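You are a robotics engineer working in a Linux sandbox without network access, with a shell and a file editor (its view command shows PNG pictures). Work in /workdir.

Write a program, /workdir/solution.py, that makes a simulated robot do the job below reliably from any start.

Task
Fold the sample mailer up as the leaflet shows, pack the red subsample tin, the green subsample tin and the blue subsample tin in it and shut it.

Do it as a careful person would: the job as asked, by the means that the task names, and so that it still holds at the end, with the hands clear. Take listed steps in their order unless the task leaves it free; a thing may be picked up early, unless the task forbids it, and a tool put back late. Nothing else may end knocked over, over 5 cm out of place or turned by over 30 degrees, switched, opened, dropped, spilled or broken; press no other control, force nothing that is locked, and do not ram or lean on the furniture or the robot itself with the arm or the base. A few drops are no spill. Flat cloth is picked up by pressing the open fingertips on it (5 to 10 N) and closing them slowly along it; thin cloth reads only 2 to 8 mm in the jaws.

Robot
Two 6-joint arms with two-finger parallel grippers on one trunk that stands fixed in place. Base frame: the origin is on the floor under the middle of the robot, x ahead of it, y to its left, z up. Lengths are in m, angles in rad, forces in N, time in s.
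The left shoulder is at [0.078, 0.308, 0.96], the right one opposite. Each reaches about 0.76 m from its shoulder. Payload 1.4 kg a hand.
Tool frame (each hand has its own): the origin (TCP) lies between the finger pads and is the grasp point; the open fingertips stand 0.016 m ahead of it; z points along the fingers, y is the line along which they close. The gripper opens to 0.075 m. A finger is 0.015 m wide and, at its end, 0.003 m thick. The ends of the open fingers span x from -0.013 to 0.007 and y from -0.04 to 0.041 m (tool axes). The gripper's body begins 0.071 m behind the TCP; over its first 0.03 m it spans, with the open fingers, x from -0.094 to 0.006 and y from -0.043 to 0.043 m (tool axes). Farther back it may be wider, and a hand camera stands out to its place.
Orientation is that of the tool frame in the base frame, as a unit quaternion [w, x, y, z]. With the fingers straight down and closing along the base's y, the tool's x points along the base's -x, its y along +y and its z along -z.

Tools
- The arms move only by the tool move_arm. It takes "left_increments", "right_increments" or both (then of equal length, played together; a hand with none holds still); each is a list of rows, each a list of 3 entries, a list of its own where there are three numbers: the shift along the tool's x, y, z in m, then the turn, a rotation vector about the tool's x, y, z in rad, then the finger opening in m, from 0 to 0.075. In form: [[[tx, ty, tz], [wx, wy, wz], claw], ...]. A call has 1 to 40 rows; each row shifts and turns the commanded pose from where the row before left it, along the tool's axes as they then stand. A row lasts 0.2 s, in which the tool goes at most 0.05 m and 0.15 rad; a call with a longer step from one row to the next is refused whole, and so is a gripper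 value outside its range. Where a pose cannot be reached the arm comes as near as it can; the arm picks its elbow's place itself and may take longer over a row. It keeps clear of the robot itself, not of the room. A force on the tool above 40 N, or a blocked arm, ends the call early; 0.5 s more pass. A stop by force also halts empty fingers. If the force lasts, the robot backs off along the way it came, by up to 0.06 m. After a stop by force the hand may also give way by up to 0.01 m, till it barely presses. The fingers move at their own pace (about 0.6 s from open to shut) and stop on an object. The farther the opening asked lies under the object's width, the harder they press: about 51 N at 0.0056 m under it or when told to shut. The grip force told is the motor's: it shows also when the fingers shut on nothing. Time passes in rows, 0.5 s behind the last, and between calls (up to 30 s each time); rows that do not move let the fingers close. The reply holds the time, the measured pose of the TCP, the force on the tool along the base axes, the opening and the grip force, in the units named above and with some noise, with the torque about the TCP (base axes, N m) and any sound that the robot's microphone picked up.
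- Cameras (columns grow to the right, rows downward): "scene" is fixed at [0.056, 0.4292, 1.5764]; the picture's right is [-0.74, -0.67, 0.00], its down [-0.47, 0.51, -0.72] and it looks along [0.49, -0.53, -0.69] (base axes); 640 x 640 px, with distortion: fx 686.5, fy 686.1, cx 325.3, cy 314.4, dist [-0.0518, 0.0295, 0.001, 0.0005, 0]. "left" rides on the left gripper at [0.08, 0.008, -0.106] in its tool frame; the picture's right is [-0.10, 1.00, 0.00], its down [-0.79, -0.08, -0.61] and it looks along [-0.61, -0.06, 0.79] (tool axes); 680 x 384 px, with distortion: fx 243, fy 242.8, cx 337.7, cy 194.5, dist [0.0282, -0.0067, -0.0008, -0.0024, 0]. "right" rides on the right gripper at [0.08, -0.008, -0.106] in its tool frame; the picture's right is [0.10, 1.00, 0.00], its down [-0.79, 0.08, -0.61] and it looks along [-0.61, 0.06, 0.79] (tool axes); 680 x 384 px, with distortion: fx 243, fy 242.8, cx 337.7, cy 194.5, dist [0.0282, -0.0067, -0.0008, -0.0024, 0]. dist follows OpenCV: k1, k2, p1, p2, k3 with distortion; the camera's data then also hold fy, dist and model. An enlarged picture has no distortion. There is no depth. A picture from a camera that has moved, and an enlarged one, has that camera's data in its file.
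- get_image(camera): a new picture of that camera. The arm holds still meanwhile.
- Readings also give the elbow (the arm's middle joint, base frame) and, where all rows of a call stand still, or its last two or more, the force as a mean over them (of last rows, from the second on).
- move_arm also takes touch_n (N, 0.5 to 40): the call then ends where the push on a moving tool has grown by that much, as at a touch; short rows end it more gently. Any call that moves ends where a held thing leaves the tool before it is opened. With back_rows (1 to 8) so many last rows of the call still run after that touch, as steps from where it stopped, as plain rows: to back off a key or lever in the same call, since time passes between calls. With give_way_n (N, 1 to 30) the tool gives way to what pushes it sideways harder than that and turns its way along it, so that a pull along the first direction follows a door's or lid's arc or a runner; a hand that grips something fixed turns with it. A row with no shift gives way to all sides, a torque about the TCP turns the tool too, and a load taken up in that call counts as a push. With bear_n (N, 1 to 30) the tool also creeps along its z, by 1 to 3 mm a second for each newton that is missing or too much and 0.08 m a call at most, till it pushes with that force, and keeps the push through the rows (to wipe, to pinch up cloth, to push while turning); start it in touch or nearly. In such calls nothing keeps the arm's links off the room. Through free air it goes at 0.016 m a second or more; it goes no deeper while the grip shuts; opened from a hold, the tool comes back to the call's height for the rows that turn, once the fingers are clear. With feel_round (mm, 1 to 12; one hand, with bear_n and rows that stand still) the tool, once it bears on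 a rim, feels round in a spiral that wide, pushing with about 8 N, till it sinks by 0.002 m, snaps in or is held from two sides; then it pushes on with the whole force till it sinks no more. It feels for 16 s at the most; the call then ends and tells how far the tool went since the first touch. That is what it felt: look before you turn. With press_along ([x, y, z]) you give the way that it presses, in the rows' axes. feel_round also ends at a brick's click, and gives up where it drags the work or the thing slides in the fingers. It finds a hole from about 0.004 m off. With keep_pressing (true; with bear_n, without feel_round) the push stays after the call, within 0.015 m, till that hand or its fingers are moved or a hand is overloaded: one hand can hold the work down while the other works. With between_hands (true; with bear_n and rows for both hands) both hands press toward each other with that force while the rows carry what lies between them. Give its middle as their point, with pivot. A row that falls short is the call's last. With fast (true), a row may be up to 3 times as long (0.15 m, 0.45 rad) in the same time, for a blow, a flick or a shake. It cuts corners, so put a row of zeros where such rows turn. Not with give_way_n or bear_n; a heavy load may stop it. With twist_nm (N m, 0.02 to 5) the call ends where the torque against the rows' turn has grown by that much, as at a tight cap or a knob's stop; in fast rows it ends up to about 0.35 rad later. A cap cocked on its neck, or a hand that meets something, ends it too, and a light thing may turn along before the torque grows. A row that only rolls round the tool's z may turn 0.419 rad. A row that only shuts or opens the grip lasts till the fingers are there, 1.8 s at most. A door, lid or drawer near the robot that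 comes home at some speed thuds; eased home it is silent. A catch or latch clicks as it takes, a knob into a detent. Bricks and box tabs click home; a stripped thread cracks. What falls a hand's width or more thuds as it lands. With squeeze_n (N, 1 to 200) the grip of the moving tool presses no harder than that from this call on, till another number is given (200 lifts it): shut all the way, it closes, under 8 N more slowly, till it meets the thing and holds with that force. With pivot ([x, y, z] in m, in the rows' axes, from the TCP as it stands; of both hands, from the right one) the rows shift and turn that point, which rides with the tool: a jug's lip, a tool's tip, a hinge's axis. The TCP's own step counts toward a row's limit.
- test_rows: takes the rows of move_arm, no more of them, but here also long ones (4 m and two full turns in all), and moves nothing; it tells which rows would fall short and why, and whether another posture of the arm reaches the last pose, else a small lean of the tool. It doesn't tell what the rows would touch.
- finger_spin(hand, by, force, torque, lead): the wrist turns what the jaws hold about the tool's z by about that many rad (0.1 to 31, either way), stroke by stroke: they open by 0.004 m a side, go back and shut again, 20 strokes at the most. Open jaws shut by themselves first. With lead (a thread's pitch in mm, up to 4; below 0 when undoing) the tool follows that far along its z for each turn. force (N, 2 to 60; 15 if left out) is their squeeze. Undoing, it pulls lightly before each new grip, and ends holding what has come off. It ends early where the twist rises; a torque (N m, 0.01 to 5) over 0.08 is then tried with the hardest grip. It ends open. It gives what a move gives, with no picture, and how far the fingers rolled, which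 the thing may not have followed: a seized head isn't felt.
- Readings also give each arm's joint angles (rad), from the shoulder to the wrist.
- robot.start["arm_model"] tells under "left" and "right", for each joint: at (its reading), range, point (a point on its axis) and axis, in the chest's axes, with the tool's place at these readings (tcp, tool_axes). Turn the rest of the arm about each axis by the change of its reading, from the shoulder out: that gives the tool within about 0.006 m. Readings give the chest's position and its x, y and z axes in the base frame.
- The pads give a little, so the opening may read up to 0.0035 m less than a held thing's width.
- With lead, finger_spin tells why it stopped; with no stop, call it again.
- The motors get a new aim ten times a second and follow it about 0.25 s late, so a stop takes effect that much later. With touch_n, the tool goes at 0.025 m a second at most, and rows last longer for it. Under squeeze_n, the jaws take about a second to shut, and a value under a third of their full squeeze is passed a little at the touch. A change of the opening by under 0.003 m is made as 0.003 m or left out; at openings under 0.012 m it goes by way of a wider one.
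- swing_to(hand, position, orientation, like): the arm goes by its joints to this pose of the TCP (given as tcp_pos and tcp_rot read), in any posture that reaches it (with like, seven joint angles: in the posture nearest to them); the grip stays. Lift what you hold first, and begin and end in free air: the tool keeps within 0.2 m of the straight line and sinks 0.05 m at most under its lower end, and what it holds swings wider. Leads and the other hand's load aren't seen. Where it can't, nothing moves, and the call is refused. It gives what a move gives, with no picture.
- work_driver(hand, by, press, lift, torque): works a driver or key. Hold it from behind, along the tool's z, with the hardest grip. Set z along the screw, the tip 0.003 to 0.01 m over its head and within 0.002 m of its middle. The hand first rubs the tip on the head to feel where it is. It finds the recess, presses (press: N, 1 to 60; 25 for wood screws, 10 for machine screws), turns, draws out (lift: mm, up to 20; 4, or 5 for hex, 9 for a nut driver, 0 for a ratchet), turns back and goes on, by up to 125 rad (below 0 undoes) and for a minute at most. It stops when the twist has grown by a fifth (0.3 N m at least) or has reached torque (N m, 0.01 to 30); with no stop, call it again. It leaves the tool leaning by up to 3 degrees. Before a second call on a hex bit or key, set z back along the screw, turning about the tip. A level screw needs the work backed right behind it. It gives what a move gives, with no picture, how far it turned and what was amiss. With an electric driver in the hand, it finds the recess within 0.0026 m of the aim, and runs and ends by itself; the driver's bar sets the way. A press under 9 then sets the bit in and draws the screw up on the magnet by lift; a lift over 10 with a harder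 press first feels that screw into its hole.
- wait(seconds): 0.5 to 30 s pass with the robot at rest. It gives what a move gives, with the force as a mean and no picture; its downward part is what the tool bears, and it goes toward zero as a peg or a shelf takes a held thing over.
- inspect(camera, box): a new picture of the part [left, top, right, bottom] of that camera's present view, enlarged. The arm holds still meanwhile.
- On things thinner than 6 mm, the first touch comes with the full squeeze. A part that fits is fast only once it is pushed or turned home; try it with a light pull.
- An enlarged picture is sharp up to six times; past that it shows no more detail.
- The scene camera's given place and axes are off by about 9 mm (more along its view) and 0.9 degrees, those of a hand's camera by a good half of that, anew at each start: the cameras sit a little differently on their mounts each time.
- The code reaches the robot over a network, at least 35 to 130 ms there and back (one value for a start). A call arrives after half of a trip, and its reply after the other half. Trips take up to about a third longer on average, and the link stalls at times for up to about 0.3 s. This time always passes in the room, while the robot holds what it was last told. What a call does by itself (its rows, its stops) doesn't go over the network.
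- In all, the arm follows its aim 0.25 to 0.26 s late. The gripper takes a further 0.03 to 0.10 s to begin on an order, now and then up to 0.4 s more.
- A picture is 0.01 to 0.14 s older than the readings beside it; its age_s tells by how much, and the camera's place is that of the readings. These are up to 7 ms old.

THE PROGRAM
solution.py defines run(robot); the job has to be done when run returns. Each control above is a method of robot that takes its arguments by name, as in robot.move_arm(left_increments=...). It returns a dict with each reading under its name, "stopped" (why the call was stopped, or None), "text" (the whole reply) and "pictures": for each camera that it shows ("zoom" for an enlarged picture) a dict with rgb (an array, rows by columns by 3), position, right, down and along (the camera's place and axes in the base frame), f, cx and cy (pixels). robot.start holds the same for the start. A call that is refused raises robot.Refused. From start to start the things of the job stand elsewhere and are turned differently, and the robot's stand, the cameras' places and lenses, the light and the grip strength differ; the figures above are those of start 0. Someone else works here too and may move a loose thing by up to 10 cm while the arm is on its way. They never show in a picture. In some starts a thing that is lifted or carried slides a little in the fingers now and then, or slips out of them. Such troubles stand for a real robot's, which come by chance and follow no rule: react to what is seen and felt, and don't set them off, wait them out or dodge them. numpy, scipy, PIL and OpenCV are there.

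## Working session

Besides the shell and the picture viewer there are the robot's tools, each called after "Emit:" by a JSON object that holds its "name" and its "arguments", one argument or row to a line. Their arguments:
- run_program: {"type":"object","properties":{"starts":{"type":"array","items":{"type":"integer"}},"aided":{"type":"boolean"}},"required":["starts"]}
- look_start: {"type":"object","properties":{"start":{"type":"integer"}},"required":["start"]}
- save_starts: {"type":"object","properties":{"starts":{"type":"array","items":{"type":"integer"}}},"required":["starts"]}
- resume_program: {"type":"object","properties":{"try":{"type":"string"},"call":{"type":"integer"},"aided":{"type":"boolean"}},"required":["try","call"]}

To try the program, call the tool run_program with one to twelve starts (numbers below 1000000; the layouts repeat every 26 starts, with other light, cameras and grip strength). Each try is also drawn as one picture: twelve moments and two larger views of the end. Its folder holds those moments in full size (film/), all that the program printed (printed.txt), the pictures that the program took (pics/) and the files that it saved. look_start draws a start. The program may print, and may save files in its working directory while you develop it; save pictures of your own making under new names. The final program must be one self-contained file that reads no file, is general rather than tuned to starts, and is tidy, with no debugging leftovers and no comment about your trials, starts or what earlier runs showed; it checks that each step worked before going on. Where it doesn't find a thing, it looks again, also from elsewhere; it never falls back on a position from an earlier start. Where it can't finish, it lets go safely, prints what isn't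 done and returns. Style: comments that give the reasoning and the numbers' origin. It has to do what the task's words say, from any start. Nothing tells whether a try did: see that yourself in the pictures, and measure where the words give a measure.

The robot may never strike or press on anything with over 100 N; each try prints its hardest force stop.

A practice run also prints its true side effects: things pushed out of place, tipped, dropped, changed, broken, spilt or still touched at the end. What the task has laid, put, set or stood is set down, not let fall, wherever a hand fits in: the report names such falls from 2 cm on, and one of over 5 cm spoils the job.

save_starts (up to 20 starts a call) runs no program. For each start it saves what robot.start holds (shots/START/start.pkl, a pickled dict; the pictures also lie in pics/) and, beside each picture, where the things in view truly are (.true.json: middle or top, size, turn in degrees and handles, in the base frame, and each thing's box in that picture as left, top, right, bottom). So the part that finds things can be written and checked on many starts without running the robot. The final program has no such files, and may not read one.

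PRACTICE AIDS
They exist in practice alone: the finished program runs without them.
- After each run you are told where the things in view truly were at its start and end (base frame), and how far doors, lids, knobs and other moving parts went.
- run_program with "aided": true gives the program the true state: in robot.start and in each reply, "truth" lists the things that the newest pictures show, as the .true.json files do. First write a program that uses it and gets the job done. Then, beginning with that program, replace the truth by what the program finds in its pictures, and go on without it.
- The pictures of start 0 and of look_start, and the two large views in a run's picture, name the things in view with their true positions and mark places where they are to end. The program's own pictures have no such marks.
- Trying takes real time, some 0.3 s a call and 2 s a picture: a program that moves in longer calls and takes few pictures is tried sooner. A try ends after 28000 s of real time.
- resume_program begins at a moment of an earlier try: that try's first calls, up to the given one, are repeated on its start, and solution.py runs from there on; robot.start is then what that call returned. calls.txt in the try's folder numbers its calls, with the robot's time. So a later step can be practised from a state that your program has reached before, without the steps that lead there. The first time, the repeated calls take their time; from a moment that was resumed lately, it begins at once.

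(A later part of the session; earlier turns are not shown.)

View /workdir/v/m.png

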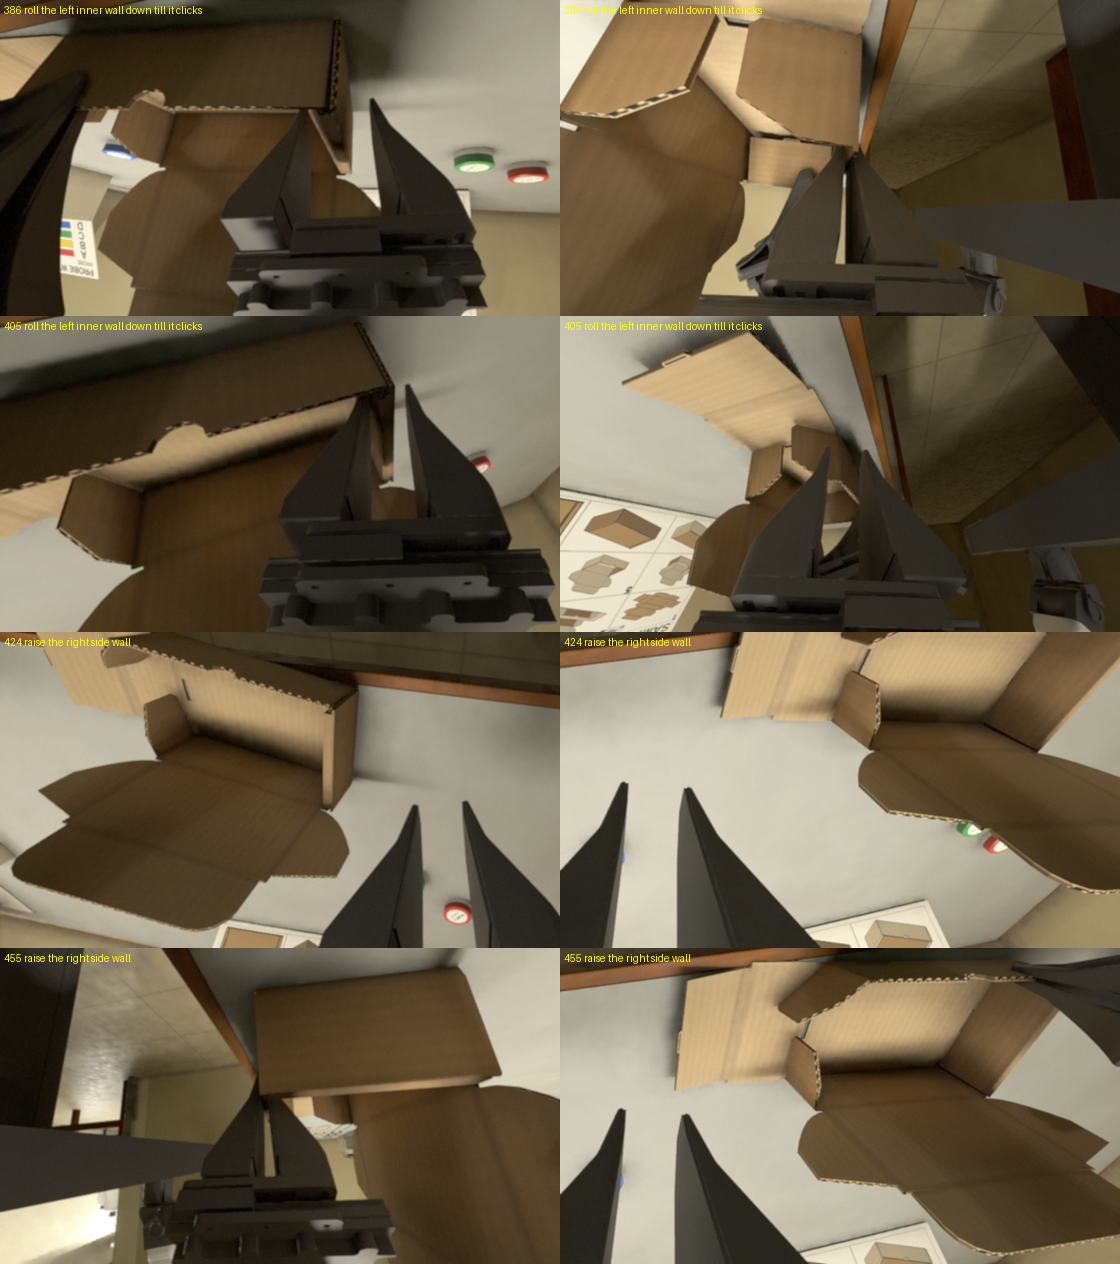

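```bash
cd /workdir && wc -l src/*.py e.py && cat src/a_arm.py
```

```text
   391 src/a_arm.py
   250 src/b_cal.py
   123 src/c_mailer.py
   349 src/d_see.py
   185 src/dev.py
   681 src/e_hands.py
   362 src/f_job.py
     1 e.py
  2342 total
import itertools
import math

import cv2
import numpy as np
from scipy.spatial.transform import Rotation

HANDS = ("left", "right")
OTHER = {"left": "right", "right": "left"}
TABLE = 0.740                        # height of the table top (m)
TIP = 0.016                          # the fingertips stand this far ahead of the TCP (m)
DOWN = np.diag([-1.0, 1.0, -1.0])    # fingers straight down, closing along the base's y
UP = np.array([0.0, 0.0, 1.0])


class Trouble(Exception):
    """A step cannot be done, or did not work."""


class OutOfReach(Trouble):
    """A pose lies beyond the arm's joints. Nothing has moved."""


def turn(vector):
    """Rotation matrix of a rotation vector (rad)."""
    return cv2.Rodrigues(np.asarray(vector, float))[0]


def rot(axis, degrees):
    """Rotation matrix about 'x', 'y', 'z' or a unit vector."""
    axis = np.eye(3)["xyz".index(axis)] if isinstance(axis, str) else np.asarray(axis, float)
    return turn(axis * math.radians(degrees))


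def rotvec(matrix):
    return Rotation.from_matrix(matrix).as_rotvec()


def skew(vector):
    """The matrix that takes the cross product with this vector from the left."""
    x, y, z = vector
    return np.array([[0, -z, y], [z, 0, -x], [-y, x, 0]])


def unit(vector):
    return vector / np.linalg.norm(vector, axis=-1, keepdims=True)


def sin(degrees):
    return math.sin(math.radians(degrees))


def cos(degrees):
    return math.cos(math.radians(degrees))


def wrap(degrees):
    return (degrees + 180) % 360 - 180


# ---------------------------------------------------------------- the arms

# Measured on this type of arm, per joint from the shoulder out.
PLAY = np.array([7.3, 24.0, 18.9, 21.0, 17.0, 16.0]) * 1e-3     # friction leaves a joint this far short (rad)
SAG = np.array([-0.9, 4.4, 0.9, 2.5, -1.3, -2.2]) * 1e-3        # its steady offset from the command (rad)
GAIN = np.array([80.0, 80.0, 80.0, 10.0, 10.0, 10.0])           # motor stiffness (N m / rad)
FLEX = np.radians([0.06, 0.051, 0.073, 0.41, 0.44, 0.4])        # give behind the encoder (rad / N m)
BACKLASH = np.radians([-0.157, -0.112, -0.029, -0.038, -0.093, -0.046])

# What differs anew each time, with its spread: six joint zeros, the camera's
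# shift and turn on its mount, and the shift and turn of the arm's foot.
CAL_SPREAD = np.r_[0.02, 0.02, 0.02, 0.07, 0.03, 0.04, [0.008] * 3, [0.008] * 3,
                   0.015, 0.006, 0.006, 0.006, 0.015, 0.002]


class Aim:
    """Where a hand is to be: the point between its fingertips, its axes, its
    opening, and the force that it is to put on what it touches."""

    def __init__(self, tip, axes, opening, push=(0, 0, 0)):
        self.tip, self.axes, self.opening = np.array(tip, float), axes, opening
        self.push = np.array(push, float)

    def but(self, **changes):
        return Aim(**{**vars(self), **changes})

    def shifted(self, by):
        return self.but(tip=self.tip + by)

    def drawn_back(self, distance):
        return self.shifted(-distance * self.axes[:, 2])

    def toward(self, other, share):
        return Aim(self.tip + share * (other.tip - self.tip),
                   self.axes @ turn(share * rotvec(self.axes.T @ other.axes)),
                   self.opening + share * (other.opening - self.opening),
                   self.push + share * (other.push - self.push))


class Arm:
    """One arm: its kinematics as read, and the corrections that give its true pose."""

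    JOINTS = [0, 1, 3, 4, 5, 6]     # the third entry of the readings is a fixed dummy

    def __init__(self, start, hand):
        self.hand = hand
        self.side = 1 if hand == "right" else -1
        model = start["arm_model"][hand]
        chest, origin = np.array(start["chest axes"], float).T, np.array(start["chest position"])
        self.zero = np.array(model["at"])[self.JOINTS]
        self.low, self.high = np.array(model["range"])[self.JOINTS].T
        self.points = np.array(model["point"])[self.JOINTS] @ chest.T + origin
        self.joint_axes = unit(np.array(model["axis"])[self.JOINTS] @ chest.T)
        self.tcp0 = chest @ model["tcp"] + origin
        self.axes0 = Rotation.from_matrix(chest @ np.array(model["tool_axes"]).T).as_matrix()
        self.foot = self.points[0]
        self.cal = np.zeros(18)
        self.sag = SAG.copy()
        self.lead = np.zeros(6)     # side of its play on which each joint lies, -1 to 1
        self.load = np.zeros(6)     # joint torques that the intended push takes
        self.extra = np.zeros(6)    # further torques, learnt from how far the hand lags
        self.read(start)
        self.rest_here(self.width)

    def chain(self, q):
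        """TCP, tool axes, Jacobian and joint points of the ideal arm."""
        R, shift = np.eye(3), np.zeros(3)
        axes, points = np.empty((6, 3)), np.empty((6, 3))
        for i in range(6):
            axes[i], points[i] = R @ self.joint_axes[i], R @ self.points[i] + shift
            R = R @ turn(self.joint_axes[i] * (q[i] - self.zero[i]))
            shift = points[i] - R @ self.points[i]
        tcp = R @ self.tcp0 + shift
        return tcp, R @ self.axes0, np.vstack([np.cross(axes, tcp - points).T, axes.T]), points

    def solve(self, tcp, axes, q, bounds=(-np.inf, np.inf)):
        """Joint angles of the ideal arm for a pose, starting from q, and the miss (m, degrees).

        Where a joint is at its bound, the fingertips keep their place and the hand leans.
        """
        q, (low, high) = np.clip(q, *bounds), bounds
        for _ in range(40):
            at, now, jacobian, _ = self.chain(q)
            error = np.r_[tcp - at + TIP * (axes - now)[:, 2], 0.02 * rotvec(axes @ now.T)]
            jacobian = np.r_[jacobian[:3] - skew(TIP * now[:, 2]) @ jacobian[3:], 0.02 * jacobian[3:]]
            for _ in range(3):
                step = np.linalg.solve(jacobian.T @ jacobian + 1e-6 * np.eye(6), jacobian.T @ error)
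                stuck = (q <= low) & (step < 0) | (q >= high) & (step > 0)
                if not stuck.any():
                    break
                jacobian[:, stuck] = 0
            if np.abs(step).max() < 3e-5:
                break
            q = np.clip(q + step * min(1, 0.3 / np.abs(step).max()), low, high)
        return q, np.linalg.norm(error[:3]), math.degrees(np.linalg.norm(error[3:]) / 0.02)

    def bend(self, q):
        """True minus read joint angles: zeros, backlash, and flex under weight and push."""
        tcp, axes, jacobian, points = self.chain(q)
        centres = np.array([points[1], points[1:3].mean(0), points[2:4].mean(0), points[4], points[5],
                            tcp + axes @ [-0.035, 0, -0.09]])
        mass = np.array([0, 1.2, 1.0, 0.4, 0.4, 0.7])       # rough link masses (kg)
        moment = np.cumsum((mass[:, None] * centres)[::-1], 0)[::-1] - np.cumsum(mass[::-1])[::-1, None] * points
        weight = (np.cross(moment, -9.81 * UP) * jacobian[3:].T).sum(1)
        return self.cal[:6] + BACKLASH * self.lead + FLEX * (weight - self.load)

    def place(self, q_true):
        """True fingertip point and tool axes for true joint angles."""
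        tcp, axes, _, _ = self.chain(q_true)
        tilt = turn(self.cal[15:])
        return tilt @ (tcp + TIP * axes[:, 2] - self.foot) + self.foot + self.cal[12:15], tilt @ axes

    def posture(self, aim, q, margin=0.04, lean=12):
        """Read joint angles that truly bring the hand to an aim, if need be leaning by so many degrees."""
        back = turn(-self.cal[15:])
        axes = back @ aim.axes
        tcp = back @ (aim.tip - self.foot - self.cal[12:15]) + self.foot - TIP * axes[:, 2]
        low, high = self.low + margin, self.high - margin
        low[2] = 0.41 + margin      # near a straight elbow the motors read their own friction as a force stop
        high[3] -= 0.045            # and there the arm model's 6 mm of error make this much at the wrist
        bend = self.bend(q)
        q, miss, self.leant = self.solve(tcp, axes, q + bend, (low + bend, high + bend))
        if miss > 0.0015 or self.leant > lean:
            raise OutOfReach(f"the {self.hand} hand cannot reach {np.round(aim.tip, 3)}")
        return q - self.bend(q)

    def reaches(self, aims, margin=0.06):
        q = self.q
        try:
            for aim in aims:
                q = self.posture(aim, q, margin, lean=0.5)
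        except OutOfReach:
            return False
        return True

    def leaning_back(self, point, lean):
        """Tool axes over a point, the camera toward the shoulder and the hand leaning that way."""
        return rot("z", math.degrees(math.atan2(*(point - self.foot)[1::-1]))) @ rot("y", -lean) @ DOWN

    def pose_in(self, reply):
        w, x, y, z = reply[self.hand + "_tcp_rot"]
        return np.array(reply[self.hand + "_tcp_pos"]), Rotation.from_quat([x, y, z, w]).as_matrix()

    def read(self, reply):
        self.read_pose = self.pose_in(reply)
        self.q_read = self.solve(*self.read_pose, np.array(reply[self.hand + "_joint angles"])[self.JOINTS])[0]
        self.width = reply[self.hand + "_gripper_width"]
        self.grip = reply[self.hand + "_gripper_force"]
        self.force = np.array(reply[self.hand + "_ft_force"])
        self.tip, self.axes = self.place(self.q_read + self.bend(self.q_read))

    def rest_here(self, opening):
        """Take the present pose as command and aim, as the robot does after a stop."""
        self.command, self.q = self.read_pose, self.q_read.copy()
        self.aim = Aim(self.tip, self.axes, opening)

    def command_for(self, aim):
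        """The pose to command so that the soft joints come to rest at the aim.

        Each joint is led by its play in the direction in which it moves, and
        by the deflection that the wanted push takes.
        """
        q = self.posture(aim, self.q)
        _, axes, jacobian, points = self.chain(q)
        self.lead = np.clip(self.lead + (q - self.q) * 8 / PLAY, -1, 1)
        self.load = jacobian.T @ np.r_[aim.push, np.cross(TIP * axes[:, 2], aim.push)] + self.extra
        self.load *= min(1, 0.135 / max(np.abs(self.load / GAIN).max(), 1e-9))     # more lag reads as a blocked arm
        self.q, self.aim = q, aim
        self.play = PLAY.copy()     # the shoulder's friction grows with the reach
        self.play[1] += 0.058 * (np.linalg.norm((points[5] - points[1])[:2]) - 0.35)
        return self.chain(q + self.lead * self.play - self.sag + self.load / GAIN)[:2]

    def effort(self, torques):
        """The force at the fingertips that joint torques stand for (N)."""
        return np.linalg.lstsq(self.chain(self.q)[2].T, torques, rcond=1e-3)[0][:3]

    def learn(self, most):
        """Lean on harder by what the hand lags, up to a force of most newtons."""
        self.extra = self.extra + 0.8 * GAIN * (self.q - self.q_read)
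        self.extra *= min(1, most / max(np.linalg.norm(self.effort(self.extra)), 1e-6))

    def nudge(self):
        """A command that takes the joints that stuck short of the aim the rest of the way."""
        error = self.q - self.q_read
        way = np.sign(error)
        centre = self.q - self.sag + self.load / GAIN
        now = self.solve(*self.command, self.q)[0]
        held = way * (now - centre + error)
        new = np.where(np.abs(error) > np.r_[1, 1, 1, 3, 3, 5] * 1e-3,
                       centre + way * np.maximum(0.9 * self.play, held), now)
        self.lead = np.clip((new - centre) / self.play, -1, 1)
        return self.chain(new)[:2]


class Rig:
    """Moves both arms through aims given in true coordinates."""

    def __init__(self, robot):
        self.robot = robot
        self.arms = {hand: Arm(robot.start, hand) for hand in HANDS}
        self.clicks = 0

    def send(self, poses, **options):
        """Play commanded poses (per hand a list of TCP, axes, opening). Returns why it stopped, or None."""
        rows, ends = {hand: [] for hand in poses}, {hand: [] for hand in poses}
        now = {hand: self.arms[hand].command for hand in poses}
        for step in zip(*poses.values()):
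            step = dict(zip(poses, step))
            spin = {hand: rotvec(now[hand][1].T @ step[hand][1]) for hand in poses}
            parts = max(math.ceil(max(np.linalg.norm(step[hand][0] - now[hand][0]) / 0.049,
                                      np.linalg.norm(spin[hand]) / 0.148, 1)) for hand in poses)
            for hand, (tcp, _, opening) in step.items():
                shift = (tcp - now[hand][0]) / parts
                for _ in range(parts):
                    at, axes = now[hand]
                    rows[hand].append([(axes.T @ shift).tolist(), (spin[hand] / parts).tolist(),
                                       float(np.clip(opening, 0, 0.075))])
                    now[hand] = at + shift, axes @ turn(spin[hand] / parts)
                    ends[hand].append(now[hand])
        for first in range(0, len(next(iter(rows.values()))), 40):
            reply = self.robot.move_arm(**{hand + "_increments": rows[hand][first:first + 40] for hand in rows},
                                        **options)
            for hand in rows:
                self.arms[hand].command = ends[hand][first:first + 40][-1]
            for arm in self.arms.values():
                arm.read(reply)
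            self.clicks += str(reply.get("heard")).count("click")
            if any("out of reach" in key for key in reply):
                for arm in self.arms.values():
                    arm.rest_here(arm.aim.opening)
                raise Trouble("an arm fell short of its way")
            if reply["stopped"]:
                # Any stop makes both arms let up, so the one that only held on has to bear down again.
                holding = {hand: arm.aim for hand, arm in self.arms.items() if hand not in rows and arm.aim.push.any()}
                for arm in self.arms.values():
                    arm.rest_here(arm.aim.opening)
                if "left the tool" not in reply["stopped"]:
                    raise Trouble(reply["stopped"])
                if holding:
                    self.move(holding)
                return reply["stopped"]
        return None

    def move(self, paths, step=0.03, swing=0.12, hold=0, leaning=False, **options):
        """Go through each hand's aims in straight lines, the hands in step."""
        paths = {hand: path if isinstance(path, list) else [path] for hand, path in paths.items()}
        before = {hand: dict(vars(self.arms[hand])) for hand in paths}
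        poses, length = {hand: [] for hand in paths}, max(map(len, paths.values()))
        try:
            for i in range(length):
                legs = {hand: (self.arms[hand].aim, path[min(i, len(path) - 1)]) for hand, path in paths.items()}
                count = max(math.ceil(max(np.linalg.norm(b.tip - a.tip) / step,
                                          np.linalg.norm(rotvec(a.axes.T @ b.axes)) / swing,
                                          np.linalg.norm(b.push - a.push) / 2.5, 1) - 1e-6) for a, b in legs.values())
                marks = list(range(1, count + 1))
                if i == length - 1 and any(np.linalg.norm(b.tip - a.tip) > 0.013 * count for a, b in legs.values()):
                    marks[-1:] = count - 0.4, count - 0.1, count    # stopped abruptly, the arm overshoots and sticks there
                for hand, (a, b) in legs.items():
                    for k in marks:
                        aim = a.toward(b, k / count)
                        if not leaning:
                            self.arms[hand].extra = before[hand]["extra"] * (1 - k / count) * (i == 0)
                        poses[hand].append(self.arms[hand].command_for(aim) + (aim.opening,))
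        except OutOfReach:
            for hand in paths:
                vars(self.arms[hand]).update(before[hand])
            raise
        return self.send({hand: path + path[-1:] * hold for hand, path in poses.items()}, **options)

    def follow(self, hand, path, most=6.0, within=0.006, **options):
        """Keep a hand to a path against an uncertain load: sideways it gives 8 mm for each newton."""
        arm = self.arms[hand]
        for aim in path:
            for _ in range(3):
                stop = self.move({hand: aim}, leaning=True, **options)
                if stop:
                    return stop
                miss = np.linalg.norm(arm.tip - aim.tip)
                arm.learn(most)
                if miss < within:
                    break
        return None

    def crank(self, hand, path, first, last, lead=10.0, most=4.0, **options):
        """Swing a flap along path(angle), never aiming more than lead degrees ahead of the hand.

        A soft arm that aims far ahead cuts the corner and slips off the flap.
        Returns the angle that the hand has got to.
        """
        arm = self.arms[hand]
        angles = np.arange(first, last + lead, 2.0)
        tips = np.array([path(angle).tip for angle in angles])
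        now, stalled = first, 0
        while now < last - 3 and stalled < 5:
            if self.move({hand: path(min(now + lead, last))}, step=0.008, leaning=True, **options):
                break
            arm.learn(most)
            reached = angles[np.linalg.norm(tips - arm.tip, axis=1).argmin()]
            now, stalled = max(now, reached), 0 if reached > now else stalled + 1
        return now

    def travel(self, goals, hold=0):
        """Go to far aims through free air, joint by joint, which never runs into a joint's end."""
        paths = {}
        ends = {hand: self.arms[hand].posture(goal, self.arms[hand].q) for hand, goal in goals.items()}
        count = max(math.ceil(np.abs((ends[hand] - self.arms[hand].q) / [0.1, 0.1, 0.12, 0.13, 0.12, 0.12]).max())
                    for hand in goals)
        for hand, goal in goals.items():
            arm = self.arms[hand]
            between = [arm.q + (ends[hand] - arm.q) * k / count for k in range(1, count)]
            paths[hand] = [Aim(*arm.place(q + arm.bend(q)), goal.opening) for q in between] + [goal]
        starts = {hand: self.arms[hand].q for hand in goals}
        if not self.move(paths, step=0.1, swing=0.3, hold=hold):
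            for hand, start in starts.items():      # no two arms sag alike: learn it from the joints that moved
                arm = self.arms[hand]
                arm.sag = arm.sag + 0.2 * np.clip(arm.q_read - arm.q, -0.03, 0.03) * (np.abs(arm.q - start) > 0.02)

    def jaws(self, hand, opening, rows=3, **options):
        """Work the fingers and leave the arm's command as it is."""
        arm = self.arms[hand]
        arm.aim = arm.aim.but(opening=opening)
        return self.send({hand: [arm.command + (opening,)] * rows}, **options)

    def settle(self, *hands):
        """Take up what friction has left of the way to the aim, to about a millimetre."""
        for _ in range(2):
            arms = [self.arms[hand] for hand in hands]
            poses = {arm.hand: [arm.nudge() + (arm.aim.opening,)] for arm in arms
                     if np.linalg.norm(arm.tip - arm.aim.tip) > 0.001}
            if poses:
                self.send(poses)
```

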